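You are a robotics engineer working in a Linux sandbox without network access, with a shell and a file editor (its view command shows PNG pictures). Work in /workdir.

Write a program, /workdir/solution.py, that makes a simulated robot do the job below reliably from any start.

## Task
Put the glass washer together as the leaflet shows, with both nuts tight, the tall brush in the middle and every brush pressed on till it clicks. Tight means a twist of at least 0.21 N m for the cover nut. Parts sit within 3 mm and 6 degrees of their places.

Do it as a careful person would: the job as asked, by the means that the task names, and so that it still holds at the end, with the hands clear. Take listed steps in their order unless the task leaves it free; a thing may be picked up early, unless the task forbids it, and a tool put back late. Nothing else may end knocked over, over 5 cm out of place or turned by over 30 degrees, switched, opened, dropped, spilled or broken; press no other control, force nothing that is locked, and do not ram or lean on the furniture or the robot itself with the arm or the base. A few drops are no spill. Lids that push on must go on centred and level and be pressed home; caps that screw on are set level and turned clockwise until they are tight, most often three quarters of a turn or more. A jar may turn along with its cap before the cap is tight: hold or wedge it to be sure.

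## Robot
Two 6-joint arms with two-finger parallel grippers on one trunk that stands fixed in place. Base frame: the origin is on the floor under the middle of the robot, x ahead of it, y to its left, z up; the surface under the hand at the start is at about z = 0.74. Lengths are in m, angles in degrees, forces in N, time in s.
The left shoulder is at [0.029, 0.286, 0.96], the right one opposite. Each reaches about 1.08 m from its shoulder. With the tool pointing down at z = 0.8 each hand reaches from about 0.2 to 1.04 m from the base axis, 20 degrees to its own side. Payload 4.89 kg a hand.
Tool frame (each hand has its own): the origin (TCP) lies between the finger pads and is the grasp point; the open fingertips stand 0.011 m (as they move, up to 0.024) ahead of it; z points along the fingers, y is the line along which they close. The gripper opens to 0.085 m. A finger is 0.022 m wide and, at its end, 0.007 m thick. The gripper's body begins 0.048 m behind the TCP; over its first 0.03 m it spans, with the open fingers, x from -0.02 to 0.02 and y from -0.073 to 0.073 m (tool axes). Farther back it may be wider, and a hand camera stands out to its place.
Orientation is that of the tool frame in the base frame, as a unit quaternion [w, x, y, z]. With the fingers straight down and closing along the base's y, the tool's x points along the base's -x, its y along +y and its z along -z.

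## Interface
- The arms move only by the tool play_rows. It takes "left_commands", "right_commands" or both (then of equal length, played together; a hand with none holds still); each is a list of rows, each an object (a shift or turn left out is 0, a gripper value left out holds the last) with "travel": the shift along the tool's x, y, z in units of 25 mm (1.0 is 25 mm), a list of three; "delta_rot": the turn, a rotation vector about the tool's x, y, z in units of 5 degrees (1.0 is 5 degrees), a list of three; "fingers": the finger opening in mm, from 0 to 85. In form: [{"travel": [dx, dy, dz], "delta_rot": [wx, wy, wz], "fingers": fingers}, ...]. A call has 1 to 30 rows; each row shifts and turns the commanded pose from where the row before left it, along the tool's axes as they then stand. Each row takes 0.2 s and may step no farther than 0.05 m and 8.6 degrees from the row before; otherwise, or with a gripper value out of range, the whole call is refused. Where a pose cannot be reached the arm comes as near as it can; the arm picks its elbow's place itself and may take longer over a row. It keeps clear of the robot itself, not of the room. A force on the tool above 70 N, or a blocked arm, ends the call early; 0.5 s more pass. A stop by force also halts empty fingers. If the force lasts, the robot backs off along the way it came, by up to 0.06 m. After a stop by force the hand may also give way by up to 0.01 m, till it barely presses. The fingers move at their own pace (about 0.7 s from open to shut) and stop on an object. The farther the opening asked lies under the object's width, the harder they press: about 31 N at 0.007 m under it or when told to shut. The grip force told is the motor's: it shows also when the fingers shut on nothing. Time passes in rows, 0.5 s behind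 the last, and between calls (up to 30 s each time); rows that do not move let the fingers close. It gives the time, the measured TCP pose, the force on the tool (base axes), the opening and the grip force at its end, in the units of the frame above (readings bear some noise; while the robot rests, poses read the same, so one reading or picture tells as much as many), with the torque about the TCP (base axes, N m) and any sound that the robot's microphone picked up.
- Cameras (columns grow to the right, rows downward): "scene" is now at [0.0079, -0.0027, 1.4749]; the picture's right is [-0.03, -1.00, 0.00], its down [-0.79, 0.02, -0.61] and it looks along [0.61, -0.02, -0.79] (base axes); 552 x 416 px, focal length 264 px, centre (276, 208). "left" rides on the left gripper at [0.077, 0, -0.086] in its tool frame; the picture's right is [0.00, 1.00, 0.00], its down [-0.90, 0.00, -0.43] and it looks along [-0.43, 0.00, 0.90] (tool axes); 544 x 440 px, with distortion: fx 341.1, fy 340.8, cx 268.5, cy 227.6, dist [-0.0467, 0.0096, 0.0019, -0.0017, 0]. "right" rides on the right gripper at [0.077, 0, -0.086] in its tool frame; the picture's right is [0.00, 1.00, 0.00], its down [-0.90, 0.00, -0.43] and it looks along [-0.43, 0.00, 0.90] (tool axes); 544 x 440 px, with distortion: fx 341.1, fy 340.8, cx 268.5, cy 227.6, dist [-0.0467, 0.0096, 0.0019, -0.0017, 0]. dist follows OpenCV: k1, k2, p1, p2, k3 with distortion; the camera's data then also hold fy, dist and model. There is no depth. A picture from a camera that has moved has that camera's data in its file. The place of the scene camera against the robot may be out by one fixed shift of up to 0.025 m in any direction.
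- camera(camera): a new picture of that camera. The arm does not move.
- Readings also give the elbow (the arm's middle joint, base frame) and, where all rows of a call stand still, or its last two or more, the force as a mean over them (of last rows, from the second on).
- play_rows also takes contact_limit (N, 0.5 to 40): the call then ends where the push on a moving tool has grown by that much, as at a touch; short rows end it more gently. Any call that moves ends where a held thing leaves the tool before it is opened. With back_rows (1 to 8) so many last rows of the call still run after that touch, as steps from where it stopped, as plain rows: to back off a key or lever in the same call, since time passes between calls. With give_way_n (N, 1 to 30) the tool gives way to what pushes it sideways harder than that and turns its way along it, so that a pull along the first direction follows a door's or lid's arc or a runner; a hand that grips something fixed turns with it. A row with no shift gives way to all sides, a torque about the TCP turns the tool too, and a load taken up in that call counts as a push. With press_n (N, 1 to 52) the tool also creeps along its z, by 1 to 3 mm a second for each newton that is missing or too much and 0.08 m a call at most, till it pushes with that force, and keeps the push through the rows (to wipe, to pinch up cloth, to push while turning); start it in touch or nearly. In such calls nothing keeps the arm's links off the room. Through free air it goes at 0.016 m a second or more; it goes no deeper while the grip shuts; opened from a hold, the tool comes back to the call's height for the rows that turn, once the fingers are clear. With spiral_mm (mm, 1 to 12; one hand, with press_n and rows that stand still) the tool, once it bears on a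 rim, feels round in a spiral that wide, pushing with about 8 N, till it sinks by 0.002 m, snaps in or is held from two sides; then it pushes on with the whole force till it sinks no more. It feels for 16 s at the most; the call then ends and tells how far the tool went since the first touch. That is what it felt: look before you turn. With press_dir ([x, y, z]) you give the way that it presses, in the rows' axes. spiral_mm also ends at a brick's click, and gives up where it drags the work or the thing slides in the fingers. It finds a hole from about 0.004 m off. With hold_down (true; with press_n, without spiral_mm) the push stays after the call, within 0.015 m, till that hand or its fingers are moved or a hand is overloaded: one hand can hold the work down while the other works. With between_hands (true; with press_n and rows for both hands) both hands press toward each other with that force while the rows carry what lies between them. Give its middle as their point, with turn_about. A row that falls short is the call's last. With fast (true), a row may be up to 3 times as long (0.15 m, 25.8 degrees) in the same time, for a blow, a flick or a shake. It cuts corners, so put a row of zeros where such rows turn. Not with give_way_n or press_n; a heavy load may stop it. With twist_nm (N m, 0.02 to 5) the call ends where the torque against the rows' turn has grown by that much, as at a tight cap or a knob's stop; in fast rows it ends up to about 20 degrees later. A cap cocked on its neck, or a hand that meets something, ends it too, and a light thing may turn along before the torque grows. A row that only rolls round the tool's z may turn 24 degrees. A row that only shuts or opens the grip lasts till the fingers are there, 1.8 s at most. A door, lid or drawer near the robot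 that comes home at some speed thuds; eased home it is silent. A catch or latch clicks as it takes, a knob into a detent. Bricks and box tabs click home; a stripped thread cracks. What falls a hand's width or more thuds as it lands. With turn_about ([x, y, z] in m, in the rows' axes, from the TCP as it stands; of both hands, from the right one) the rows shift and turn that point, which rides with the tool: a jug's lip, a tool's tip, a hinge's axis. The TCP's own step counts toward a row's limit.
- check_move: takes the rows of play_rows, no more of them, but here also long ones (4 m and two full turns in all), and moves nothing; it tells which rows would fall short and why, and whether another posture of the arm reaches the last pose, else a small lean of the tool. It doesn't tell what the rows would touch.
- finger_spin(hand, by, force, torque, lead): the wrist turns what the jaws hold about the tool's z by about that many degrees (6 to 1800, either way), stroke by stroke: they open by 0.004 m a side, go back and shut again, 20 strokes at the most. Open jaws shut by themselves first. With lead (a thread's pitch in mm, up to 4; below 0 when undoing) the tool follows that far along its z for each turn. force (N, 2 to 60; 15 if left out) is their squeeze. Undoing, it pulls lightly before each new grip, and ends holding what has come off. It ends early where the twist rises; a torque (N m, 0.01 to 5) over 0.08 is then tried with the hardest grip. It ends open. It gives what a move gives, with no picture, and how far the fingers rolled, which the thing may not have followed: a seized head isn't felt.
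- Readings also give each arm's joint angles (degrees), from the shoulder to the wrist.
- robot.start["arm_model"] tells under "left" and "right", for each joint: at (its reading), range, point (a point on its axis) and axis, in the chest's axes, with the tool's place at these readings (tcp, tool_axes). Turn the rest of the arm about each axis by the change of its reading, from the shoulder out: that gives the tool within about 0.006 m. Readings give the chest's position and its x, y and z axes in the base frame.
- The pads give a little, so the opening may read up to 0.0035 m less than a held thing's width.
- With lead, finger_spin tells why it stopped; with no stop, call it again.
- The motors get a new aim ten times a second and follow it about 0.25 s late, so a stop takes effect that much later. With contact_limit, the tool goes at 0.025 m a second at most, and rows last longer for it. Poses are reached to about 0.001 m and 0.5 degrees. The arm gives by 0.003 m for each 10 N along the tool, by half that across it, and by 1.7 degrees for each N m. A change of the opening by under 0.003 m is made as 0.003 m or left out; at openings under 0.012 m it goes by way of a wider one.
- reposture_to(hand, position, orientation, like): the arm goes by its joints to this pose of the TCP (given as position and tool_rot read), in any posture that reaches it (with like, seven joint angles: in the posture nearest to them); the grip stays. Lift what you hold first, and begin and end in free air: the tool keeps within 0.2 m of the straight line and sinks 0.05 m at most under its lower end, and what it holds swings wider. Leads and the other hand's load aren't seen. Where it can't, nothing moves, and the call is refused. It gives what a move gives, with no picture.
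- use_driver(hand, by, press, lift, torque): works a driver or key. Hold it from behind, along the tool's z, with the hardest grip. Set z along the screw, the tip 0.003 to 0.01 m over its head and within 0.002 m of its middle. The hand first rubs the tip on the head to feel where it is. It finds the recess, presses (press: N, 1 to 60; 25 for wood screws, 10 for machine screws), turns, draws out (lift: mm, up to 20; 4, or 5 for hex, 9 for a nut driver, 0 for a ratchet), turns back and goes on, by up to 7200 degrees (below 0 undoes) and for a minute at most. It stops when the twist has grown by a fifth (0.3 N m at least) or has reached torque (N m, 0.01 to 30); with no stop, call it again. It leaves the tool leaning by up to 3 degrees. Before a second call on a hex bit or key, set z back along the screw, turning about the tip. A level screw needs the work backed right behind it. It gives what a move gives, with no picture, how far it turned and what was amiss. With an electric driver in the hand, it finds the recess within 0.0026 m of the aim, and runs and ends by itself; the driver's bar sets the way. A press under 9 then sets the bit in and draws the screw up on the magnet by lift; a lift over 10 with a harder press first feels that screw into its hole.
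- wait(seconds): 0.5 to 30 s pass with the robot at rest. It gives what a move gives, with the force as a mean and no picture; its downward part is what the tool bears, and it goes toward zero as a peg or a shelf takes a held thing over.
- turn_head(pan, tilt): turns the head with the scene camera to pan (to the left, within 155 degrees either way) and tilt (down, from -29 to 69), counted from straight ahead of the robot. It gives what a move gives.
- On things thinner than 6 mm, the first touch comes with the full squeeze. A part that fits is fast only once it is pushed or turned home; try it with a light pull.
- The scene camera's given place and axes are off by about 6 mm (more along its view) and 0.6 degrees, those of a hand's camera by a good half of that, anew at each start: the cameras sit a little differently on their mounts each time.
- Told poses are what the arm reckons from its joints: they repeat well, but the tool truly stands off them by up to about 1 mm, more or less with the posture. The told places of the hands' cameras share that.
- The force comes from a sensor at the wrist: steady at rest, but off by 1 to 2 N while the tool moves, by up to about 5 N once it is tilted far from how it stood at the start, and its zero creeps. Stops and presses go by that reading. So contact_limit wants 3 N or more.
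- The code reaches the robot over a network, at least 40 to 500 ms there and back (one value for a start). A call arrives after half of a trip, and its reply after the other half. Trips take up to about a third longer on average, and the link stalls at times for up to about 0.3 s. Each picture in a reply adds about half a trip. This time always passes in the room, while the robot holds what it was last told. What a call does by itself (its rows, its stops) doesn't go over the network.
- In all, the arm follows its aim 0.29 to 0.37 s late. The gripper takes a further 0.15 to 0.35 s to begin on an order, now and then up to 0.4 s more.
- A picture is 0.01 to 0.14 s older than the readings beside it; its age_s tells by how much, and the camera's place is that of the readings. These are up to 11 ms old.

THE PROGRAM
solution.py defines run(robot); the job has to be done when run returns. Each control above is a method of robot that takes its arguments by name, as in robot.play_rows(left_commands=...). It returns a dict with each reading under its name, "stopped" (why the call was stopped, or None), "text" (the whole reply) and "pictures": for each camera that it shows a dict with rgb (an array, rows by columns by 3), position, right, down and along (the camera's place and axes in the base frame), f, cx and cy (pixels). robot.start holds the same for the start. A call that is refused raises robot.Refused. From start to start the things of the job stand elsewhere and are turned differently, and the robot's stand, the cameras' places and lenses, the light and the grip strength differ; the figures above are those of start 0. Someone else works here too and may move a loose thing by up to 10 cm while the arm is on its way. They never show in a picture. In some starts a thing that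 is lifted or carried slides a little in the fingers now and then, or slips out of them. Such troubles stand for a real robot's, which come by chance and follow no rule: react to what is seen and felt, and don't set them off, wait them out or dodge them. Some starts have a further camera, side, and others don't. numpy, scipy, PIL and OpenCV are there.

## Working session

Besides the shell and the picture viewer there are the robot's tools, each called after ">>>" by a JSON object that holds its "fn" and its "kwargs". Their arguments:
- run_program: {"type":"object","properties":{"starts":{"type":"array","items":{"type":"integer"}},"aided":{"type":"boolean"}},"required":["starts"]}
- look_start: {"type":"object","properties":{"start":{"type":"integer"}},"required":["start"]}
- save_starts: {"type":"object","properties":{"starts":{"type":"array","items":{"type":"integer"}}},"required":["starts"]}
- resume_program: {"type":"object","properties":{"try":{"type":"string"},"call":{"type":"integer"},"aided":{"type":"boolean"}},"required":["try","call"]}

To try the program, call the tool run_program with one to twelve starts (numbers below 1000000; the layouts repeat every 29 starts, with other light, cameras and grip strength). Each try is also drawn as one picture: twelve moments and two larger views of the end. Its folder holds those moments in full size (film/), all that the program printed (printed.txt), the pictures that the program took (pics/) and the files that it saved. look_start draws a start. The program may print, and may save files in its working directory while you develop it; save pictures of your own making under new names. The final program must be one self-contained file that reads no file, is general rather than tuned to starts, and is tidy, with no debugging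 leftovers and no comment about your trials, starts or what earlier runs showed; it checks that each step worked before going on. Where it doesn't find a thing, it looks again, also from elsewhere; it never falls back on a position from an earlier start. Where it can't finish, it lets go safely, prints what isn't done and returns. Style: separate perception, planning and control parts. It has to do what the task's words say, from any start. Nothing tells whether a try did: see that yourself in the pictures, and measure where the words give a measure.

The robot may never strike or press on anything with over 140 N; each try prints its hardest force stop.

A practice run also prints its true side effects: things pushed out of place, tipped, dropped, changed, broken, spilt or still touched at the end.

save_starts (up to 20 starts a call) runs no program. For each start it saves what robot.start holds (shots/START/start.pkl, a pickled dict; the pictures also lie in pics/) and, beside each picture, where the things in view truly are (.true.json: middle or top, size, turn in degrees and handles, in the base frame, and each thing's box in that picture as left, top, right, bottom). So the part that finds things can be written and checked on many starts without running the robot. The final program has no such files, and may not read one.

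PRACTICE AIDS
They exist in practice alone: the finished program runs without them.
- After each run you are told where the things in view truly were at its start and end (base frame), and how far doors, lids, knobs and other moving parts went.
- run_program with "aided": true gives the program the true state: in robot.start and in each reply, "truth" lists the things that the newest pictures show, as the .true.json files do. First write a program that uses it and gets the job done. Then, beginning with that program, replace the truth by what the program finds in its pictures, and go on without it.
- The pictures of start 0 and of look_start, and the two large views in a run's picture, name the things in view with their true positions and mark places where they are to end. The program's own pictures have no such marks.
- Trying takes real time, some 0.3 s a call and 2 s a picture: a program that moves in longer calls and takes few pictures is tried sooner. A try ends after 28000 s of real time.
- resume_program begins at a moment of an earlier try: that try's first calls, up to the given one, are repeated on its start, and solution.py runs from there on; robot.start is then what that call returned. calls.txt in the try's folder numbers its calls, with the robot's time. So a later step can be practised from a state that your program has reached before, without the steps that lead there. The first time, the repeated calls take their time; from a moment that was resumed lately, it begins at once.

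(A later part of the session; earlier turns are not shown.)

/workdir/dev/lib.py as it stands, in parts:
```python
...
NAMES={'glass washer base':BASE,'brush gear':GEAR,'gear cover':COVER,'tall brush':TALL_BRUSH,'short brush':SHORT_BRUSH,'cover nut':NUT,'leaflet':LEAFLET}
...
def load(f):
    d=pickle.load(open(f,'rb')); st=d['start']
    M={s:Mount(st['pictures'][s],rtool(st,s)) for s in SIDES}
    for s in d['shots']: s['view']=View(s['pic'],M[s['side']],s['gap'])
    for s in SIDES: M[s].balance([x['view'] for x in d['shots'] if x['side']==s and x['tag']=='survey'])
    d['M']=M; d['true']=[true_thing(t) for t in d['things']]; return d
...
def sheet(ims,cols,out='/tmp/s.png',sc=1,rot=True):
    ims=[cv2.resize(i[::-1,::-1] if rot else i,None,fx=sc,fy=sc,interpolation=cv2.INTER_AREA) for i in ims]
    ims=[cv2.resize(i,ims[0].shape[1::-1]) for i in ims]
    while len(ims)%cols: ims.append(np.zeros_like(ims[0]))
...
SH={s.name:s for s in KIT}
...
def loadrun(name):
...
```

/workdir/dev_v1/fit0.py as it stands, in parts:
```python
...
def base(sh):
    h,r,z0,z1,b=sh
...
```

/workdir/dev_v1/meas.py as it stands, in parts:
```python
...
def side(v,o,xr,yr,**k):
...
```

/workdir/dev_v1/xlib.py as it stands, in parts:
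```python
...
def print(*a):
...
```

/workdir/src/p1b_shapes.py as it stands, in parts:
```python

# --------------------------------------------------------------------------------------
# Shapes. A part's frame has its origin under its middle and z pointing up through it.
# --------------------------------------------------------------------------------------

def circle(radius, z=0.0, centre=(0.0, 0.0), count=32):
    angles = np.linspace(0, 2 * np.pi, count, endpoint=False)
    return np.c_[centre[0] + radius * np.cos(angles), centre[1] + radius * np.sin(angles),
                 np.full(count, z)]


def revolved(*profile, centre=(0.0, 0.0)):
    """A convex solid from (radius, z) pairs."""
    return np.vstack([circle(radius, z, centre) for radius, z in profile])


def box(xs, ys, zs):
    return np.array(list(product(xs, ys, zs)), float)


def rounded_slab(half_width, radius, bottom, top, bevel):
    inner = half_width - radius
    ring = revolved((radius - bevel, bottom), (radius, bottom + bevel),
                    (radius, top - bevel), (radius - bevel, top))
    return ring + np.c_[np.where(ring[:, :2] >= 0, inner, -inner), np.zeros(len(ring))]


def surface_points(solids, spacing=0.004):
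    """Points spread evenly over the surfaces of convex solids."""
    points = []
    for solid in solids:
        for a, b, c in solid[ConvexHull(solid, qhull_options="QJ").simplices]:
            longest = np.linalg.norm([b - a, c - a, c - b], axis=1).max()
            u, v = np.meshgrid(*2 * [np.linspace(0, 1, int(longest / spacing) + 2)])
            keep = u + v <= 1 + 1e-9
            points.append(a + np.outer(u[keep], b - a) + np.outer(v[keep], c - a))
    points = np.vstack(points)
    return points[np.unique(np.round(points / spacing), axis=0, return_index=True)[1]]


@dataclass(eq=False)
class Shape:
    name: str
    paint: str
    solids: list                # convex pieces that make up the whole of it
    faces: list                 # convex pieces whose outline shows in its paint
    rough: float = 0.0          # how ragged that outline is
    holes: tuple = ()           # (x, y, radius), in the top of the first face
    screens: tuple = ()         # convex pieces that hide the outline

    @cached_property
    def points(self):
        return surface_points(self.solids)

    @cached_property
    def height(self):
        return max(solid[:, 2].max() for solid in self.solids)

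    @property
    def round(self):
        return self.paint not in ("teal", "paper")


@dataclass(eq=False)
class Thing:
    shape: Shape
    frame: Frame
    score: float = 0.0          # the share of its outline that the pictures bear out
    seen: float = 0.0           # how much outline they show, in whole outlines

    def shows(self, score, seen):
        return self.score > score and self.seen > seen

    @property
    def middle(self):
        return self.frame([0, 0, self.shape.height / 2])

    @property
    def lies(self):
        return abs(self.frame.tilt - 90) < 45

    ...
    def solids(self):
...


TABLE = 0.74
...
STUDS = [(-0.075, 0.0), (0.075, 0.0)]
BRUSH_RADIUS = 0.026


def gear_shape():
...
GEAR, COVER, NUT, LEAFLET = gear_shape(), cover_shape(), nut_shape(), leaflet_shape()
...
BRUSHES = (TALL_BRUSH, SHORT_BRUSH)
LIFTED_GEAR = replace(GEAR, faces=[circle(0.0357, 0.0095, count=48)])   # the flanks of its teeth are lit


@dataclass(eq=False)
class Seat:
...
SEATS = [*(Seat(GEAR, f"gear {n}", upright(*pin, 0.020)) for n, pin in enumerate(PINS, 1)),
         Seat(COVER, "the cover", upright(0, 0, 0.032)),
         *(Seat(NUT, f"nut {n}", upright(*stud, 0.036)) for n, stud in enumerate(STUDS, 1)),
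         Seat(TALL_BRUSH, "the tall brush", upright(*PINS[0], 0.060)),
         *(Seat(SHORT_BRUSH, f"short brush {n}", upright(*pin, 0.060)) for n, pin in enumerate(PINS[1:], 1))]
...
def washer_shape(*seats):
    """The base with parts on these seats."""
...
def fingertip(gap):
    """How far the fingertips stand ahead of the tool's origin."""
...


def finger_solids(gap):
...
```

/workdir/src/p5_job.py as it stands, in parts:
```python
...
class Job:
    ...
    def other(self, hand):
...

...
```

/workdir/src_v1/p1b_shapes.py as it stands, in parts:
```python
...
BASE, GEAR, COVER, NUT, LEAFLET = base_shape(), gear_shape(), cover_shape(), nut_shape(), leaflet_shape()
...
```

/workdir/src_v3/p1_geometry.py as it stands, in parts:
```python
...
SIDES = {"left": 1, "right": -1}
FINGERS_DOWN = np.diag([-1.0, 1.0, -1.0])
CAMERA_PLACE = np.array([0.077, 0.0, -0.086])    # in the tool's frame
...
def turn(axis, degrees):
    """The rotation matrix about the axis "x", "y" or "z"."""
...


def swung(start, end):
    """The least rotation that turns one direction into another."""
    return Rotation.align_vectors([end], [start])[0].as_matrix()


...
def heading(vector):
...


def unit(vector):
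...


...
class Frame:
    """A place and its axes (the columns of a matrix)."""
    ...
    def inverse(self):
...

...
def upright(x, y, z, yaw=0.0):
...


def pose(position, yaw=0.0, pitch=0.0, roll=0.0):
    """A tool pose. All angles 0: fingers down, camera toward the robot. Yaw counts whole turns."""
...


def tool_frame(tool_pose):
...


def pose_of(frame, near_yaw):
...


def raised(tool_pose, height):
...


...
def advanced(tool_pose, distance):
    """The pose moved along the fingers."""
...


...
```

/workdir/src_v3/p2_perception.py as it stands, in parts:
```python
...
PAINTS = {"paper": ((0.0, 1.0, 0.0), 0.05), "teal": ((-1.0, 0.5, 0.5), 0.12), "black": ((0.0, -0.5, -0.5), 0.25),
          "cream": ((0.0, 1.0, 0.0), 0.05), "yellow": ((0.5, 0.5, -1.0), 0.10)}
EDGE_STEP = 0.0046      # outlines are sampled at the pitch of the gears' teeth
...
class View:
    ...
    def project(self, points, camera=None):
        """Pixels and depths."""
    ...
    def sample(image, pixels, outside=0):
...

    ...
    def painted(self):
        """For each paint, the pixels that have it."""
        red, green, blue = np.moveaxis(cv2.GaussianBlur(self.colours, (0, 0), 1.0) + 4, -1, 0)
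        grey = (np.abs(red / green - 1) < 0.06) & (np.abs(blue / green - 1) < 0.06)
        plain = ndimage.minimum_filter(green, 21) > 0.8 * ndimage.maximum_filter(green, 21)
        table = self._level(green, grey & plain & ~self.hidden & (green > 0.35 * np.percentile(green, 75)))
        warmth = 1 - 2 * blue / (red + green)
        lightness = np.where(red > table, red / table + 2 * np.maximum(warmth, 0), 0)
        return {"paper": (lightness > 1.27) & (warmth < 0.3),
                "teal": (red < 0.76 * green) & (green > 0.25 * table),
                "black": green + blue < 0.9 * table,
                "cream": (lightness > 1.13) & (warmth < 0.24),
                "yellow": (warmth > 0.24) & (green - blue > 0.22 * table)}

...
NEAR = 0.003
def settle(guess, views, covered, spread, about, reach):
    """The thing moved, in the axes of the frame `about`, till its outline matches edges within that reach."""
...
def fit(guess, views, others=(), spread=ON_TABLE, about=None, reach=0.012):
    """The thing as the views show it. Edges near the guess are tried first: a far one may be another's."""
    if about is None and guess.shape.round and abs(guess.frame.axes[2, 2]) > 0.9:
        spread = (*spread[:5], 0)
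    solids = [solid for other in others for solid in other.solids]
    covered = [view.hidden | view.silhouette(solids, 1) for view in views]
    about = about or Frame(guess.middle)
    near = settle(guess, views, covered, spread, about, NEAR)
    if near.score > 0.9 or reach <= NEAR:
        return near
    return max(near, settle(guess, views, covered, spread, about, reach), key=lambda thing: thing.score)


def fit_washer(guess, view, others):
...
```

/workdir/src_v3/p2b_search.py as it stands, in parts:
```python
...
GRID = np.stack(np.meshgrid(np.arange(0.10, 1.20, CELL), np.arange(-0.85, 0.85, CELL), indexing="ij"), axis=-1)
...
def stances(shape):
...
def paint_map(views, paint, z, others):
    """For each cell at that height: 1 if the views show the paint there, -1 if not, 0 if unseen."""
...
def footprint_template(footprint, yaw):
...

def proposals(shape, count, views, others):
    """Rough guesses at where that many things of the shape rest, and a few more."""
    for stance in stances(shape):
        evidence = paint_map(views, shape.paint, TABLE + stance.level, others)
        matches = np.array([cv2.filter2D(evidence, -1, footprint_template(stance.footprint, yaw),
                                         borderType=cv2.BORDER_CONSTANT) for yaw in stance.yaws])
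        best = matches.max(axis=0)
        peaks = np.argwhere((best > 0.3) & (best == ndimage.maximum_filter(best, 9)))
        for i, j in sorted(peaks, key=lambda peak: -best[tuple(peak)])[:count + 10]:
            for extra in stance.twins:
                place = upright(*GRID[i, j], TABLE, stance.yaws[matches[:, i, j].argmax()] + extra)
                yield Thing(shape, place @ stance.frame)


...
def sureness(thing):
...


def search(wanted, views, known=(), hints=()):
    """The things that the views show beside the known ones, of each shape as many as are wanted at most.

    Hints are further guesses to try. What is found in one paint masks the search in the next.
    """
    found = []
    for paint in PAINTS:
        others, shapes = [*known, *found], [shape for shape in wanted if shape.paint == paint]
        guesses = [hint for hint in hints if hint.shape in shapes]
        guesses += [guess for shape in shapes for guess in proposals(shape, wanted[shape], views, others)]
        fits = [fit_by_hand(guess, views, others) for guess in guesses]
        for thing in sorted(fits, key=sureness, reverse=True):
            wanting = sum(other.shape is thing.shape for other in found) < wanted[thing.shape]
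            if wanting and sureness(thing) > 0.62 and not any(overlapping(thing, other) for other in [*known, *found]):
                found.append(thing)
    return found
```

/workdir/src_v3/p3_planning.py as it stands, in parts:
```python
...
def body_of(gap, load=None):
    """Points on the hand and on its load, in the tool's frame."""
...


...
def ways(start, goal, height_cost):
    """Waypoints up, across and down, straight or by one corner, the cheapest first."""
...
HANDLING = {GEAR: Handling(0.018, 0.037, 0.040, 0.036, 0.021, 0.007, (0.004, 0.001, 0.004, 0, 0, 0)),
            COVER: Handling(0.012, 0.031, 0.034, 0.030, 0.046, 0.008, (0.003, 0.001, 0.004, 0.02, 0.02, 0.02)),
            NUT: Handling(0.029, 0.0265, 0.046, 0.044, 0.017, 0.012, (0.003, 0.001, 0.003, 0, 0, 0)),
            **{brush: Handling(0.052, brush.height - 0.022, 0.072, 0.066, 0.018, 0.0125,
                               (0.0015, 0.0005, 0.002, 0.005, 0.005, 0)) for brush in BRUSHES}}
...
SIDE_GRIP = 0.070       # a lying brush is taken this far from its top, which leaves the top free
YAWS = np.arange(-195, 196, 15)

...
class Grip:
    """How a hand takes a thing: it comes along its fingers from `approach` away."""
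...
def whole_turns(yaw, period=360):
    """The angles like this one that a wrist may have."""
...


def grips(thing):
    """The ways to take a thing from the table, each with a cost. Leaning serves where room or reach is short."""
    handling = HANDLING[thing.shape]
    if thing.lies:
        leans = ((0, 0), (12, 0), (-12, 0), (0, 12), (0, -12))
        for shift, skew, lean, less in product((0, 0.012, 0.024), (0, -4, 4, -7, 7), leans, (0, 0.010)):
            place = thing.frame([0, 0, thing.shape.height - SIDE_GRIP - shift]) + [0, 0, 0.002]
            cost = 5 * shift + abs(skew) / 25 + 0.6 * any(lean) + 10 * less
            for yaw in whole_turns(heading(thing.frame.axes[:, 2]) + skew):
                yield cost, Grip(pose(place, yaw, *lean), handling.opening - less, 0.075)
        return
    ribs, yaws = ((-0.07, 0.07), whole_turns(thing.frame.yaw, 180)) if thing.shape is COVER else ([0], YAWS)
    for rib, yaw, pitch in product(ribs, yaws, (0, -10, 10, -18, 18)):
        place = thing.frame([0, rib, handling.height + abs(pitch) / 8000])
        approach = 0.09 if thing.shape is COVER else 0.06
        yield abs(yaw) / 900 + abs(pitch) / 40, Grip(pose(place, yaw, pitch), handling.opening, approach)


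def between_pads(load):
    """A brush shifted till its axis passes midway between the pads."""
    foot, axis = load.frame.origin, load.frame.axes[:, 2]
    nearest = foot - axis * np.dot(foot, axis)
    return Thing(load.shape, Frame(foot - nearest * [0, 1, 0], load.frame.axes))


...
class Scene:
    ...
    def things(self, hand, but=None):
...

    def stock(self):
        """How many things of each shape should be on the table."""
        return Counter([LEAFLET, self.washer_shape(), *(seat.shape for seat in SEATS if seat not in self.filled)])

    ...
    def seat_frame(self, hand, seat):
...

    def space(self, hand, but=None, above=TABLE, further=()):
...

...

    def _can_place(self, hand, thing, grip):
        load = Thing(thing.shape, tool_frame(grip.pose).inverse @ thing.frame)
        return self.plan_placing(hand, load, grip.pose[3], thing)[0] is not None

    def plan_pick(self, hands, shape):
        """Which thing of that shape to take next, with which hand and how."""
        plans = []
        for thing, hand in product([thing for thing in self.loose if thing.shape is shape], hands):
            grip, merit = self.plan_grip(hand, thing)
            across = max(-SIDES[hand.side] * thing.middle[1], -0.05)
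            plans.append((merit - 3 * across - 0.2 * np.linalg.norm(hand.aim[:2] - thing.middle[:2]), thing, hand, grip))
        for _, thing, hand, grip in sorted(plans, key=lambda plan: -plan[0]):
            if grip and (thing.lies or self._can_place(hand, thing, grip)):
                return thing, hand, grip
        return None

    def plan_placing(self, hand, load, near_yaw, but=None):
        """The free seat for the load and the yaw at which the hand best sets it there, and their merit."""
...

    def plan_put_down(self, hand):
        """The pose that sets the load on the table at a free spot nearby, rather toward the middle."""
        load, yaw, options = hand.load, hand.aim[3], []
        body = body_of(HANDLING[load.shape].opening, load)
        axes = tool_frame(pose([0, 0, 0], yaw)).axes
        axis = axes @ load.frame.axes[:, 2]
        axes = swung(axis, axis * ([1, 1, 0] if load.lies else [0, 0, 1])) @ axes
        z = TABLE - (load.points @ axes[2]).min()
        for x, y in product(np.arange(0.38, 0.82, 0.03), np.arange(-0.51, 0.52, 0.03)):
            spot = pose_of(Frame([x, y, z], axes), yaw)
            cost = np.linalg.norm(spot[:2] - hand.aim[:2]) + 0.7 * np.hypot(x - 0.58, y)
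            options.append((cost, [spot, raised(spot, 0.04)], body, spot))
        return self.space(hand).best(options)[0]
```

```bash
cd /workdir && cat > dev/drops.py <<'E'
exec(open('/workdir/dev/lib.py').read())
def cases(pat='021'):
    for f in sorted(glob.glob(f'/workdir/runs/{pat}_*/drops.pkl'),key=lambda f:(f.split('_')[0],int(f.split('start')[1].split('/')[0]))):
        name=f.split('/')[-2]; d=loadrun(name); before=[]
        for k,c in enumerate(pickle.load(open(f,'rb'))):
            V=d['V'][slice(*c['views'])]; sh=SH[c['shape']]; b=Frame(*c['base']); filled=[SEATS[i] for i in c['filled']]
            loose=[Thing(SH[n],Frame(o,a)) for n,o,a in c['loose'] if n!='junk']
            T={(q['name'],tuple(np.round(q['centre'],2))):q for v in V for q in v.truth}
            known=[t.middle for t in loose if t.shape is sh]+[Thing(s.shape,b@s.frame).middle for s in filled if s.shape is sh]+before
            new=[q for q in T.values() if NAMES[q['name']] is sh and all(np.linalg.norm(m-q['centre'])>0.02 for m in known)]
            if not new: continue
            q=new[0]; junk=list(before); before.append(np.array(q['centre']))
            yield dict(name=f'{name}/{k}',V=V,shape=sh,base=b,filled=filled,loose=loose,q=q,junk=junk)
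E
cat > /tmp/a.py <<'E'
exec(open('/workdir/dev/drops.py').read())
ims=[]
for c in cases():
    q=c['q']; print(c['name'],c['shape'].name,(c['base'].inverse(q['centre'])*1000).round(),q['tilt'],len(c['V']))
    if q['tilt']>3 or q['centre'][2]>0.775:
        p=np.array(q['centre']); vs=sorted(c['V'],key=lambda v:np.linalg.norm(v.project(p)[0]-[270,220])+600*v.project(p)[1]+1000*v.sample(v.hidden,v.project(p)[0][None],1)[0])[:2]
        for v in vs:
            px,dp=v.project(p); s=int(0.17*341/dp*(2 if c['shape'] is COVER else 1)); ims.append(cv2.resize(cv2.getRectSubPix(v.rgb[...,::-1].copy(),(s,s),tuple(map(float,px))),(200,200),interpolation=cv2.INTER_CUBIC))
sheet(ims,6)
E
python /tmp/a.py
```

```text
021_start0/0 nut [122. -44.   9.] 0 12
021_start1/0 nut [212. -78.   8.] 180 12
021_start2/0 nut [-209.    1.    9.] 0 12
021_start2/1 nut [-139. -129.    8.] 180 12
021_start3/0 gear [123.  42.  40.] 24 12
021_start4/0 cover [149.   6.  33.] 9 12
021_start5/0 nut [-190.  -27.    8.] 180 12
021_start5/1 nut [-19. -37.  45.] 180 12
021_start6/0 gear [-88.  41.  55.] 11 12
021_start7/0 gear [127. -14.  39.] 21 12
021_start7/1 gear [-33.  -6.  55.] 11 12
021_start7/2 gear [35. 15. 59.] 21 12
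021_start8/0 nut [75.  0. 53.] 0 12
021_start9/0 nut [-112.  -33.    9.] 0 12
021_start10/0 nut [  19. -154.    9.] 0 12
021_start10/1 nut [-25. -38.  45.] 180 12
021_start11/0 gear [-51. 137.  29.] 0 12
021_start11/1 gear [ -43. -120.   41.] 26 12
021_start11/2 gear [ -85. -263.   18.] 121 12
021_start11/3 gear [ 51. -51.  49.] 0 12
```

View /tmp/s.png

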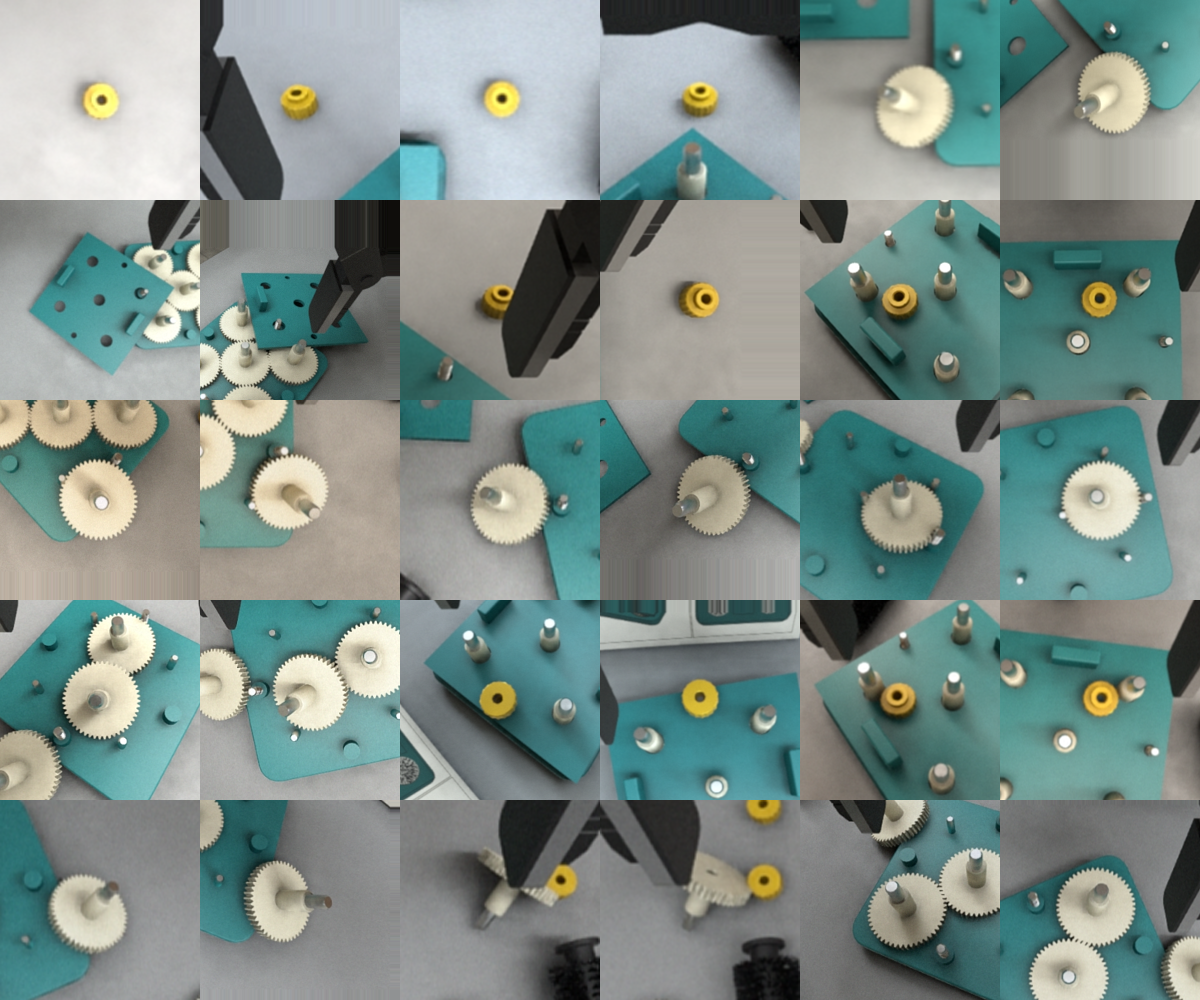

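```bash
cd /workdir && cat > dev/sub.py <<'E'
def sub(f,a,b):
    f='/workdir/src/'+f if not f.startswith('dev') else '/workdir/'+f
    s=open(f).read(); assert s.count(a)==1,(f,a,s.count(a)); open(f,'w').write(s.replace(a,b))
E
python - <<'E'
exec(open('/workdir/dev/sub.py').read())
sub('p1b_shapes.py','''    @property
    def points(self):
        return self.frame(self.shape.points)
''','''    @property
    def lies(self):
        """Whether it is a brush on its side."""
        return self.shape in BRUSHES and abs(self.frame.tilt - 90) < 45

    @property
    def tumbled(self):
        return self.frame.tilt > 40 and not self.lies

    @property
    def floor(self):
        return np.vstack(self.solids)[:, 2].min()

    @property
    def astray(self):
        """Whether it does anything but stand or lie on the table as it should."""
        return abs(self.frame.tilt - 90 * self.lies) > 7 or self.floor > TABLE + 0.003

    @property
    def points(self):
        return self.frame(self.shape.points)
''')
sub('p1b_shapes.py','''    @property
    def lies(self):
        return abs(self.frame.tilt - 90) < 45

''','')
sub('p1b_shapes.py','''its teeth are lit
''','''its teeth are lit
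TUMBLED = {GEAR: replace(GEAR, paint="ivory", faces=[revolved((0.0357, 0), (0.0357, 0.010)), GEAR.solids[1]]),
           NUT: replace(NUT, faces=NUT.solids)}
''')
sub('p2_perception.py','''"yellow": ((0.5, 0.5, -1.0), 0.10)}''','''"ivory": ((0.7, 0.6, -1.0), 0.05), "yellow": ((0.5, 0.5, -1.0), 0.10)}''')
sub('p2_perception.py','''                "yellow": (warmth''','''                "ivory": (warmth > 0.08) & (warmth < 0.3) & (red > 0.7 * table),
                "yellow": (warmth''')
sub('p2_perception.py','''    about = about or Frame(guess.middle)
    near = settle(guess, views, covered, spread, about, NEAR)
    if near.score > 0.9 or reach <= NEAR:
        return near
    return max(near, settle(guess, views, covered, spread, about, reach), key=lambda thing: thing.score)
''','''    about = about or Frame(guess.middle)
    model = Thing(TUMBLED.get(guess.shape, guess.shape), guess.frame) if guess.tumbled else guess
    best = settle(model, views, covered, spread, about, NEAR)
    if best.score <= 0.9 and reach > NEAR:
        best = max(best, settle(model, views, covered, spread, about, reach), key=lambda thing: thing.score)
    return replace(best, shape=guess.shape)
''')
sub('p2b_search.py','''def proposals(shape, count, views, others):
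    """Rough guesses at where that many things of the shape rest, and a few more."""
    for stance in stances(shape):
        evidence = paint_map(views, shape.paint, TABLE + stance.level, others)
        matches = np.array([cv2.filter2D(evidence, -1, footprint_template(stance.footprint, yaw),
                                         borderType=cv2.BORDER_CONSTANT) for yaw in stance.yaws])
        best = matches.max(axis=0)
        peaks = np.argwhere((best > 0.3) & (best == ndimage.maximum_filter(best, 9)))
        for i, j in sorted(peaks, key=lambda peak: -best[tuple(peak)])[:count + 10]:
            for extra in stance.twins:
                place = upright(*GRID[i, j], TABLE, stance.yaws[matches[:, i, j].argmax()] + extra)
                yield Thing(shape, place @ stance.frame)
''','''def proposals(shape, count, views, others, heights=(TABLE,), least=0.3):
    """That many rough guesses for each stance of the shape, resting at one of those heights."""
    for stance in stances(shape):
        maps = {z: paint_map(views, shape.paint, z + stance.level, others) for z in heights}
        trials = list(product(heights, stance.yaws))
        matches = np.array([cv2.filter2D(maps[z], -1, footprint_template(stance.footprint, yaw),
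                                         borderType=cv2.BORDER_CONSTANT) for z, yaw in trials])
        best = matches.max(axis=0)
        peaks = np.argwhere((best > least) & (best == ndimage.maximum_filter(best, 9)))
        for i, j in sorted(peaks, key=lambda peak: -best[tuple(peak)])[:count]:
            z, yaw = trials[matches[:, i, j].argmax()]
            for extra in stance.twins:
                yield Thing(shape, upright(*GRID[i, j], z, yaw + extra) @ stance.frame, best[i, j])
''')
sub('p2b_search.py','proposals(shape, wanted[shape], views, others)','proposals(shape, wanted[shape] + 10, views, others)')
open('/workdir/src/p2b_search.py','a').write('''

# --------------------------------------------------------------------------------------
# A part that has fallen may rest any way up, and on other things.
# --------------------------------------------------------------------------------------

def suspects(shape, views, known):
    """Rough guesses at where a thing of that shape rests, on the table or above it, the best first."""
    twins = [thing for thing in known if thing.shape.paint == shape.paint]
    guesses = proposals(shape, 12, views, twins, TABLE + np.arange(0, 0.08, 0.012), 0.15)
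    return sorted((guess for guess in guesses if not taken(guess, known)), key=lambda guess: -guess.score)


def taken(thing, known):
    """Whether one of the known things is where this one would be."""
    return any(np.linalg.norm(thing.middle - other.middle) < 0.02 for other in known if other.shape is thing.shape)


def tipped(guess):
    """The guess as it is, and tipped over in many ways."""
    centre = Frame(guess.frame(guess.shape.faces[0].mean(axis=0)))
    tilts = (20, 55, 90, 122, 180) if guess.shape in TUMBLED else (20,)
    for tilt, yaw in [(0, 0), *product(tilts, range(0, 360, 45))]:
        if tilt < 180 or yaw == 0:
            tip = upright(0, 0, 0, yaw) @ Frame([0, 0, 0], turn("y", tilt)) @ upright(0, 0, 0, -yaw)
            yield Thing(guess.shape, centre @ tip @ centre.inverse @ guess.frame)


def fit_freely(guess, views):
    spread = (0.02, 0.02, 0.02, 0.3, 0.3, 0 if guess.shape.round else 0.2)
    return fit(guess, views, spread=spread, about=Frame(guess.middle, guess.frame.axes))


def search_astray(shape, spot, views, known):
    """The thing near that spot, however it rests, or None."""
    def merit(thing):
        rests = min(abs(thing.floor - z) for z in (TABLE, TABLE + 0.037)) < 0.002
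        return sureness(thing) + 0.08 * rests - thing.frame.tilt / 5000

    guesses = [guess for guess in suspects(shape, views, known) if np.linalg.norm(guess.middle - spot) < 0.08][:3]
    fits = [fit_freely(start, views) for guess in guesses for start in tipped(guess)]
    fits = sorted((thing for thing in fits if not taken(thing, known)), key=merit)[-4:]
    return max((fit_freely(thing, views) for thing in fits), key=merit, default=None)
''')
E
cat > dev/t_astray.py <<'E'
exec(open('/workdir/dev/drops.py').read())
for c in cases(sys.argv[1]):
    if len(sys.argv)>2 and not any(a in c['name']+' '+c['shape'].name for a in sys.argv[2:]): continue
    q=c['q']; p=np.array(q['centre']); sh=c['shape']; V=c['V']
    known=[*c['loose'],Thing(BASE,c['base']),*(Thing(s.shape,c['base']@s.frame) for s in c['filled'])]
    t0=time.time(); S=[s for s in suspects(sh,V[:8],known) if all(np.linalg.norm(s.middle-j)>0.03 for j in c['junk'])]; t1=time.time()
    rank=[k for k,s in enumerate(S) if np.linalg.norm(s.middle-p)<0.05]
    def sees(v):
        px=v.project(p)[0]; return v.sample(v.hidden,px[None],1)[0]==0
    close=[v for v in V[8:] if sees(v)]
    if len(close)<3: close=sorted((v for v in V if sees(v) and (not close or v.mount is close[0].mount)),key=lambda v:v.project(p)[1])[:4]
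    t=search_astray(sh,S[rank[0]].middle if rank else p,close,known)
    print(c['name'][4:],sh.name,'tilt',q['tilt'],'| rank',rank[:1],[round(float(s.score),2) for s in S[:3]],'n',len(close),'|',t and 'sc %.2f/%.1f tilt %.0f floor %.1f astray %d err %s'%(t.score,t.seen,t.frame.tilt,(t.floor-TABLE)*1000,t.astray,((t.middle-p)*1000).round(1)),'%.0f+%.0fs'%(t1-t0,time.time()-t1),flush=True)
E
python dev/t_astray.py 021
```

```text
start0/0 nut tilt 0 | rank [0] [0.9, 0.38, 0.37] n 3 | sc 0.87/3.0 tilt 10 floor -1.5 astray 1 err [ 1.1  1.1 -0.5] 1+2s
start1/0 nut tilt 180 | rank [0] [0.88, 0.41, 0.37] n 3 | sc 1.00/2.8 tilt 6 floor -4.9 astray 0 err [-1.3  0.3 -3.6] 1+3s
start2/0 nut tilt 0 | rank [0] [0.94, 0.37, 0.36] n 4 | sc 1.00/3.7 tilt 11 floor 0.8 astray 1 err [ 0.4 -1.6  1.9] 1+2s
start2/1 nut tilt 180 | rank [0] [0.88, 0.41, 0.39] n 3 | sc 1.00/2.6 tilt 8 floor -4.9 astray 1 err [ 1.2 -1.3 -3.3] 1+3s
start3/0 gear tilt 24 | rank [0] [0.72, 0.49, 0.47] n 3 | sc 0.93/3.0 tilt 23 floor -0.2 astray 1 err [ 0.5 -1.1  0.7] 1+3s
start4/0 cover tilt 9 | rank [0] [0.7, 0.7, 0.35] n 3 | sc 0.85/2.0 tilt 9 floor -0.3 astray 1 err [ 0.5  1.8 -0.5] 1+4s
start5/0 nut tilt 180 | rank [0] [0.91, 0.37, 0.37] n 3 | sc 1.00/2.5 tilt 5 floor -4.6 astray 0 err [-0.6  0.6 -3.3] 1+1s
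start5/1 nut tilt 180 | rank [0] [0.87, 0.38, 0.37] n 4 | sc 0.97/4.0 tilt 4 floor 31.8 astray 1 err [ 0.1  0.5 -4.1] 1+2s
start6/0 gear tilt 11 | rank [0] [0.86, 0.53, 0.52] n 3 | sc 0.95/3.0 tilt 11 floor 19.6 astray 1 err [-0.3  1.  -0.2] 1+2s
start7/0 gear tilt 21 | rank [0] [0.77, 0.53, 0.48] n 3 | sc 0.92/3.0 tilt 21 floor -0.5 astray 1 err [0.4 0.1 0.6] 1+2s
start7/1 gear tilt 11 | rank [0] [0.83, 0.55, 0.47] n 4 | sc 0.96/4.0 tilt 12 floor 18.0 astray 1 err [ 0.5  0.8 -0.9] 1+3s
start7/2 gear tilt 21 | rank [0] [0.69, 0.53, 0.49] n 4 | sc 0.92/4.0 tilt 20 floor 18.7 astray 1 err [ 0.6  0.2 -0.4] 1+6s
start8/0 nut tilt 0 | rank [0] [0.93, 0.37, 0.37] n 4 | sc 1.00/4.0 tilt 3 floor 44.8 astray 1 err [ 0.4 -0.3  0.8] 1+2s
start9/0 nut tilt 0 | rank [0] [0.87, 0.37, 0.37] n 4 | sc 0.85/3.6 tilt 35 floor 1.0 astray 1 err [-0.   0.4  4.2] 1+3s
start10/0 nut tilt 0 | rank [0] [0.94, 0.37, 0.36] n 4 | sc 0.94/3.4 tilt 6 floor 0.5 astray 0 err [ 0.3 -0.5  0.9] 1+4s
start10/1 nut tilt 180 | rank [0] [0.9, 0.37, 0.37] n 4 | sc 0.95/2.1 tilt 178 floor 36.2 astray 1 err [ 0.9 -0.3  0.1] 1+2s
start11/0 gear tilt 0 | rank [0] [0.9, 0.53, 0.47] n 4 | sc 0.96/3.6 tilt 0 floor -0.1 astray 0 err [ 0.5 -0.1  0.2] 1+3s
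start11/1 gear tilt 26 | rank [0] [0.76, 0.57, 0.48] n 3 | sc 0.93/2.6 tilt 26 floor -1.5 astray 1 err [-0.9  1.  -0.6] 1+2s
start11/2 gear tilt 121 | rank [0] [0.64, 0.57, 0.47] n 4 | sc 0.91/2.2 tilt 120 floor -2.5 astray 1 err [-1.3  0.5  1.7] 1+3s
start11/3 gear tilt 0 | rank [0] [0.81, 0.64, 0.53] n 4 | sc 0.93/4.0 tilt 1 floor 19.1 astray 1 err [-0.7  1.1 -0.5] 1+3s
```

```bash
cd /workdir && python - <<'E'
exec(open('/workdir/dev/sub.py').read())
sub('p2b_search.py','''    tilts = (20, 55, 90, 122, 180) if guess.shape in TUMBLED else (20,)
''','''    tilts = {NUT: (90, 180), GEAR: (20, 55, 90, 122)}.get(guess.shape, [20])
''')
sub('p2b_search.py','''def fit_freely(guess, views):
''','''def fit_freely(guess, views):
    """A nut's outline is too nearly round to tell a small tilt."""
    if guess.shape is NUT:
        return fit(guess, views, spread=(0.02, 0.02, 0.02, 0, 0, 0.3))
''')
E
python dev/t_astray.py 021 nut
```

```text
start0/0 nut tilt 0 | rank [0] [0.9, 0.38, 0.37] n 3 | sc 0.89/3.0 tilt 0 floor 0.9 astray 0 err [0.4 0.9 0.4] 1+1s
start1/0 nut tilt 180 | rank [0] [0.88, 0.41, 0.37] n 3 | sc 1.00/2.8 tilt 0 floor -4.2 astray 0 err [-1.2  0.8 -3.7] 1+1s
start2/0 nut tilt 0 | rank [0] [0.94, 0.37, 0.36] n 4 | sc 0.97/3.8 tilt 0 floor 1.7 astray 0 err [ 0.4 -1.1  1.2] 1+1s
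start2/1 nut tilt 180 | rank [0] [0.88, 0.41, 0.39] n 3 | sc 1.00/2.6 tilt 0 floor -3.6 astray 0 err [ 1.5 -1.5 -3.1] 1+1s
start5/0 nut tilt 180 | rank [0] [0.91, 0.37, 0.37] n 3 | sc 1.00/2.5 tilt 0 floor -4.2 astray 0 err [-0.4  0.3 -3.7] 1+1s
start5/1 nut tilt 180 | rank [0] [0.87, 0.38, 0.37] n 4 | sc 0.97/2.1 tilt 180 floor 35.6 astray 1 err [ 0.2  0.5 -0.9] 1+1s
start8/0 nut tilt 0 | rank [0] [0.93, 0.37, 0.37] n 4 | sc 1.00/4.0 tilt 0 floor 45.1 astray 1 err [ 0.5 -0.3  0.6] 1+1s
start9/0 nut tilt 0 | rank [0] [0.87, 0.37, 0.37] n 4 | sc 0.77/3.6 tilt 0 floor 0.7 astray 0 err [0.1 0.3 0.2] 1+1s
start10/0 nut tilt 0 | rank [0] [0.94, 0.37, 0.36] n 4 | sc 0.93/3.3 tilt 0 floor 1.6 astray 0 err [ 0.2 -0.1  1.1] 1+1s
start10/1 nut tilt 180 | rank [0] [0.9, 0.37, 0.37] n 4 | sc 0.95/2.1 tilt 180 floor 36.7 astray 1 err [ 0.9 -0.4  0.2] 1+1s
```

```bash
cd /workdir && python - <<'E'
exec(open('/workdir/dev/sub.py').read())
s=open('src/p2b_search.py').read()
s=s[:s.index('def suspects(')]+'''def taken(thing, known):
    """Whether one of the known things is where this one would be."""
    return any(np.linalg.norm(thing.middle - other.middle) < 0.02 for other in known if other.shape is thing.shape)


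def suspects(shape, views, known):
    """Rough guesses at where a thing of that shape rests, on the table or above it, the best first."""
    twins = [thing for thing in known if thing.shape.paint == shape.paint]
    guesses = proposals(shape, 12, views, twins, TABLE + np.arange(0, 0.08, 0.012))
    return sorted((guess for guess in guesses if not taken(guess, known)), key=lambda guess: -guess.score)


def tipped(guess):
    """The guess as it is, and tipped over in many ways."""
    centre = Frame(guess.frame(guess.shape.faces[0].mean(axis=0)))
    tilts = {NUT: [90], GEAR: [20, 55, 90, 122]}.get(guess.shape, [20])
    for tilt, yaw in [(0, 0), *product(tilts, range(0, 360, 45))]:
        tip = Frame([0, 0, 0], turn("z", yaw) @ turn("y", tilt) @ turn("z", -yaw))
        yield Thing(guess.shape, centre @ tip @ centre.inverse @ guess.frame)


def fit_freely(guess, views):
    """A nut keeps its tilt, for its outline is too nearly round to tell it."""
    if guess.shape is NUT:
        return fit(guess, views, spread=(0.02, 0.02, 0.02, 0, 0, 0.3))
    spread = (0.02, 0.02, 0.02, 0.3, 0.3, 0 if guess.shape.round else 0.2)
    return fit(guess, views, spread=spread, about=Frame(guess.middle, guess.frame.axes))


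def right_way_up(nut):
    """A nut has the same outline upside down, but then it seems to be sunk into the table or the cover."""
    if not nut.tumbled and any(0.0015 < level - nut.floor < 0.007 for level in (TABLE, TABLE + COVER_TOP)):
        return replace(nut, frame=nut.frame @ Frame([0, 0, 2 * WAISTS[NUT]], turn("y", 180)))
    return nut


def search_astray(shape, spot, views, known):
    """The thing of that shape near the spot, however it rests, or None."""
    guesses = [guess for guess in suspects(shape, views, known) if np.linalg.norm(guess.middle - spot) < 0.08]
    fits = [fit_freely(start, views) for guess in guesses[:3] for start in tipped(guess)]
    fits = [fit_freely(thing, views) for thing in sorted(fits, key=sureness) if not taken(thing, known)][-4:]
    best = max((thing for thing in fits if thing.shows(0.65, 0.6)), key=lambda thing: thing.score, default=None)
    return right_way_up(best) if best and shape is NUT else best
'''
s=s.replace("    fits = [fit_freely(thing, views) for thing in sorted(fits, key=sureness) if not taken(thing, known)][-4:]\n",
"""    fits = sorted((thing for thing in fits if not taken(thing, known)), key=sureness)
    fits = [fit_freely(thing, views) for thing in fits[-4:]]
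""")
s=s.replace("heights=(TABLE,), least=0.3)","heights=(TABLE,))").replace("(best > least)","(best > 0.3)")
open('src/p2b_search.py','w').write(s)
sub('p1b_shapes.py','BRUSH_RADIUS = 0.026\n','BRUSH_RADIUS = 0.026\nCOVER_TOP = 0.037\n')
sub('p1b_shapes.py','''           NUT: replace(NUT, faces=NUT.solids)}
''','''           NUT: replace(NUT, faces=NUT.solids)}
WAISTS = {GEAR: 0.028, NUT: 0.0105}     # where along their axes these can be held from any side
''')
# planning
s=open('src/p3_planning.py').read()
a=s.index('def grips(thing):'); b=s.index('def between_pads')
s=s[:a]+'''def slanted(tool_pose, usual, axis):
    """A tool pose that suits a thing whose axis is as usual, swung round to suit this axis."""
    return pose_of(Frame(tool_pose[:3], swung(usual, axis) @ tool_frame(tool_pose).axes), tool_pose[3])


def top_grips(thing, handling):
    ribs, yaws = ((-0.07, 0.07), whole_turns(thing.frame.yaw, 180)) if thing.shape is COVER else ([0], YAWS)
    for rib, yaw, pitch in product(ribs, yaws, (0, -10, 10, -18, 18)):
        place = thing.frame([0, rib, handling.height + abs(pitch) / 8000])
        yield abs(yaw) / 900 + abs(pitch) / 40, slanted(pose(place, yaw, pitch), UP, thing.frame.axes[:, 2])


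def side_grips(brush, handling):
    axis, leans = brush.frame.axes[:, 2], ((0, 0), (12, 0), (-12, 0), (0, 12), (0, -12))
    for shift, skew, lean in product((0, 0.012, 0.024), (0, -4, 4, -7, 7), leans):
        place = brush.frame([0, 0, brush.shape.height - SIDE_GRIP - shift]) + 0.002 * UP
        for yaw in whole_turns(heading(axis) + skew):
            yield 5 * shift + abs(skew) / 25 + 0.6 * any(lean), slanted(pose(place, yaw, *lean), axis * (1 - UP), axis)


def righting_grips(thing, handling):
    """The fingers close across the axis and lean toward its top, so that leaning back sets it up."""
    axis, waist = thing.frame.axes[:, 2], thing.frame([0, 0, WAISTS.get(thing.shape, thing.shape.height / 2)])
    yaws = YAWS if thing.frame.tilt > 175 else whole_turns(heading(axis), 180)
    for yaw, pitch in product(yaws, np.linspace(-LEAN, LEAN, 7)):
        if pitch * (turn("z", yaw)[:, 0] @ axis) < 0.01:
            grip = advanced(pose(waist, yaw, pitch), 0.0075 - fingertip(handling.width))
            lowest = tool_frame(grip)(np.vstack(finger_solids(handling.width)))[:, 2].min()
            yield abs(yaw) / 900 + 0.6 * (1 - abs(pitch) / LEAN), raised(grip, max(thing.floor + 0.003 - lowest, 0))


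def grips(thing):
    """The ways to take a thing, each with a cost. Leaning and narrow ones serve where room or reach is short."""
    handling = HANDLING[thing.shape]
    kind = side_grips if thing.lies else righting_grips if thing.tumbled else top_grips
    approach = 0.075 if thing.lies else 0.09 if thing.shape is COVER else 0.06
    for cost, grip in kind(thing, handling):
        yield cost, Grip(grip, handling.opening, approach)
        yield cost + (0.1 if thing.lies else 0.4), Grip(grip, handling.opening - 0.010, approach)


'''+s[b:]
open('src/p3_planning.py','w').write(s)
sub('p1_geometry.py','FINGERS_DOWN = ','UP = np.array([0.0, 0.0, 1.0])\nFINGERS_DOWN = ')
sub('p1_geometry.py','''def swung(start, end):
    """The least rotation that turns one direction into another."""
    return Rotation.align_vectors([end], [start])[0].as_matrix()
''','''def swung(start, end, limit=180):
    """The least rotation that turns one direction into another, or toward it by so many degrees."""
    axis = np.cross(start, end)
    angle = min(np.arctan2(np.linalg.norm(axis), np.dot(start, end)), np.radians(limit))
    return Rotation.from_rotvec(angle * unit(axis + [0, 1e-12, 0])).as_matrix()
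''')
sub('p3_planning.py','YAWS = np.arange','LEAN = 40               # any more, and the camera would come too near the table\nYAWS = np.arange')
sub('p3_planning.py','''    def _can_place(self, hand, thing, grip):
        load = Thing(thing.shape, tool_frame(grip.pose).inverse @ thing.frame)
        return self.plan_placing(hand, load, grip.pose[3], thing)[0] is not None

    def plan_pick(self, hands, shape):
        """Which thing of that shape to take next, with which hand and how."""
        plans = []
        for thing, hand in product([thing for thing in self.loose if thing.shape is shape], hands):
''','''    def _can_place(self, hand, thing, grip):
        """What is lying or astray does not go to its seat in this grip."""
        load = Thing(thing.shape, tool_frame(grip.pose).inverse @ thing.frame)
        return thing.lies or thing.astray or self.plan_placing(hand, load, grip.pose[3], thing)[0] is not None

    def plan_pick(self, hands, things):
        """Which of these things to take next, with which hand and how."""
        plans = []
        for thing, hand in product(things, hands):
''')
sub('p3_planning.py','if grip and (thing.lies or self._can_place(hand, thing, grip)):','if grip and self._can_place(hand, thing, grip):')
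s=open('src/p3_planning.py').read()
a=s.index('    def plan_put_down')
s=s[:a]+'''    def plan_put_down(self, hand):
        """The pose that sets the load down as nearly right as can be, at a free spot toward the middle."""
        load, options = hand.load, []
        body = body_of(HANDLING[load.shape].opening, load)
        for yaw in hand.aim[3] + np.array([0, -90, 90]):
            axes = tool_frame(pose([0, 0, 0], yaw)).axes
            axis = axes @ load.frame.axes[:, 2]
            axes = swung(axis, axis * (1 - UP) if load.lies else UP, LEAN) @ axes
            spot = pose_of(Frame(UP * (TABLE - (load.points @ axes[2]).min()), axes), yaw)
            for x, y in product(np.arange(0.38, 0.82, 0.03), np.arange(-0.51, 0.52, 0.03)):
                spot = np.r_[x, y, spot[2:]]
                cost = np.hypot(*spot[:2] - hand.aim[:2]) + 0.7 * np.hypot(x - 0.58, y) + abs(yaw - hand.aim[3]) / 450
                options.append((cost, [spot, raised(spot, 0.04), advanced(spot, -0.06)], body, spot))
        return self.space(hand).best(options)[0]
'''
open('src/p3_planning.py','w').write(s)
sub('p3_planning.py','''    def stock(self):''','''    def pieces(self, hand):
        """All things, with the washer taken apart."""
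        parts = [Thing(seat.shape, self.seat_frame(hand, seat)) for seat in self.filled]
        return [Thing(washer_shape(), self.base[hand.side]), *parts, *self.loose]

    def add(self, hand, thing):
        """Takes note of a part. If it has fallen right onto a seat it stays there, unless it needs pressing."""
        for seat in SEATS:
            if seat.shape is thing.shape and seat not in self.filled and seat.shape not in BRUSHES:
                off = self.seat_frame(hand, seat).inverse @ thing.frame
                if off.tilt < 7 and np.hypot(*off.origin[:2]) < 0.004 and off.origin[2] < HANDLING[seat.shape].rest:
                    self.filled.append(seat)
                    return
        self.loose.append(thing)

    def stock(self):''')
E
grep -n "def swung" -A6 src/p1_geometry.py; python dev/t_astray.py 021 nut
```

```text
22:def swung(start, end, limit=180):
23-    """The least rotation that turns one direction into another, or toward it by so many degrees."""
24-    axis = np.cross(start, end)
25-    angle = min(np.arctan2(np.linalg.norm(axis), np.dot(start, end)), np.radians(limit))
26-    return Rotation.from_rotvec(angle * unit(axis + [0, 1e-12, 0])).as_matrix()
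27-
28-
start0/0 nut tilt 0 | rank [0] [0.9, 0.38, 0.37] n 3 | sc 0.89/3.0 tilt 0 floor 0.9 astray 0 err [0.4 0.9 0.4] 1+1s
start1/0 nut tilt 180 | rank [0] [0.88, 0.41, 0.37] n 3 | sc 1.00/1.1 tilt 90 floor -12.6 astray 1 err [-0.7  2.6 -6.4] 1+1s
start2/0 nut tilt 0 | rank [0] [0.94, 0.37, 0.36] n 4 | sc 0.97/3.8 tilt 0 floor 1.7 astray 0 err [ 0.4 -1.1  1.2] 1+1s
start2/1 nut tilt 180 | rank [0] [0.88, 0.41, 0.39] n 3 | sc 1.00/2.6 tilt 180 floor 0.4 astray 1 err [ 1.5 -1.5  0.9] 1+1s
start5/0 nut tilt 180 | rank [0] [0.91, 0.37, 0.37] n 3 | sc 1.00/2.5 tilt 180 floor -0.2 astray 1 err [-0.4  0.3  0.3] 1+1s
start5/1 nut tilt 180 | rank [0] [0.87, 0.38, 0.37] n 4 | sc 0.97/4.0 tilt 180 floor 36.4 astray 1 err [ 0.2  0.5 -0.1] 1+1s
start8/0 nut tilt 0 | rank [0] [0.93, 0.37, 0.37] n 4 | sc 1.00/4.0 tilt 0 floor 45.1 astray 1 err [ 0.5 -0.3  0.6] 1+1s
start9/0 nut tilt 0 | rank [0] [0.87, 0.37, 0.37] n 4 | sc 0.77/3.6 tilt 0 floor 0.7 astray 0 err [0.1 0.3 0.2] 1+1s
start10/0 nut tilt 0 | rank [0] [0.94, 0.37, 0.36] n 4 | sc 0.93/3.3 tilt 0 floor 1.6 astray 0 err [ 0.2 -0.1  1.1] 1+2s
start10/1 nut tilt 180 | rank [0] [0.9, 0.37, 0.37] n 4 | sc 0.95/4.0 tilt 180 floor 37.5 astray 1 err [ 0.9 -0.4  1. ] 1+1s
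```

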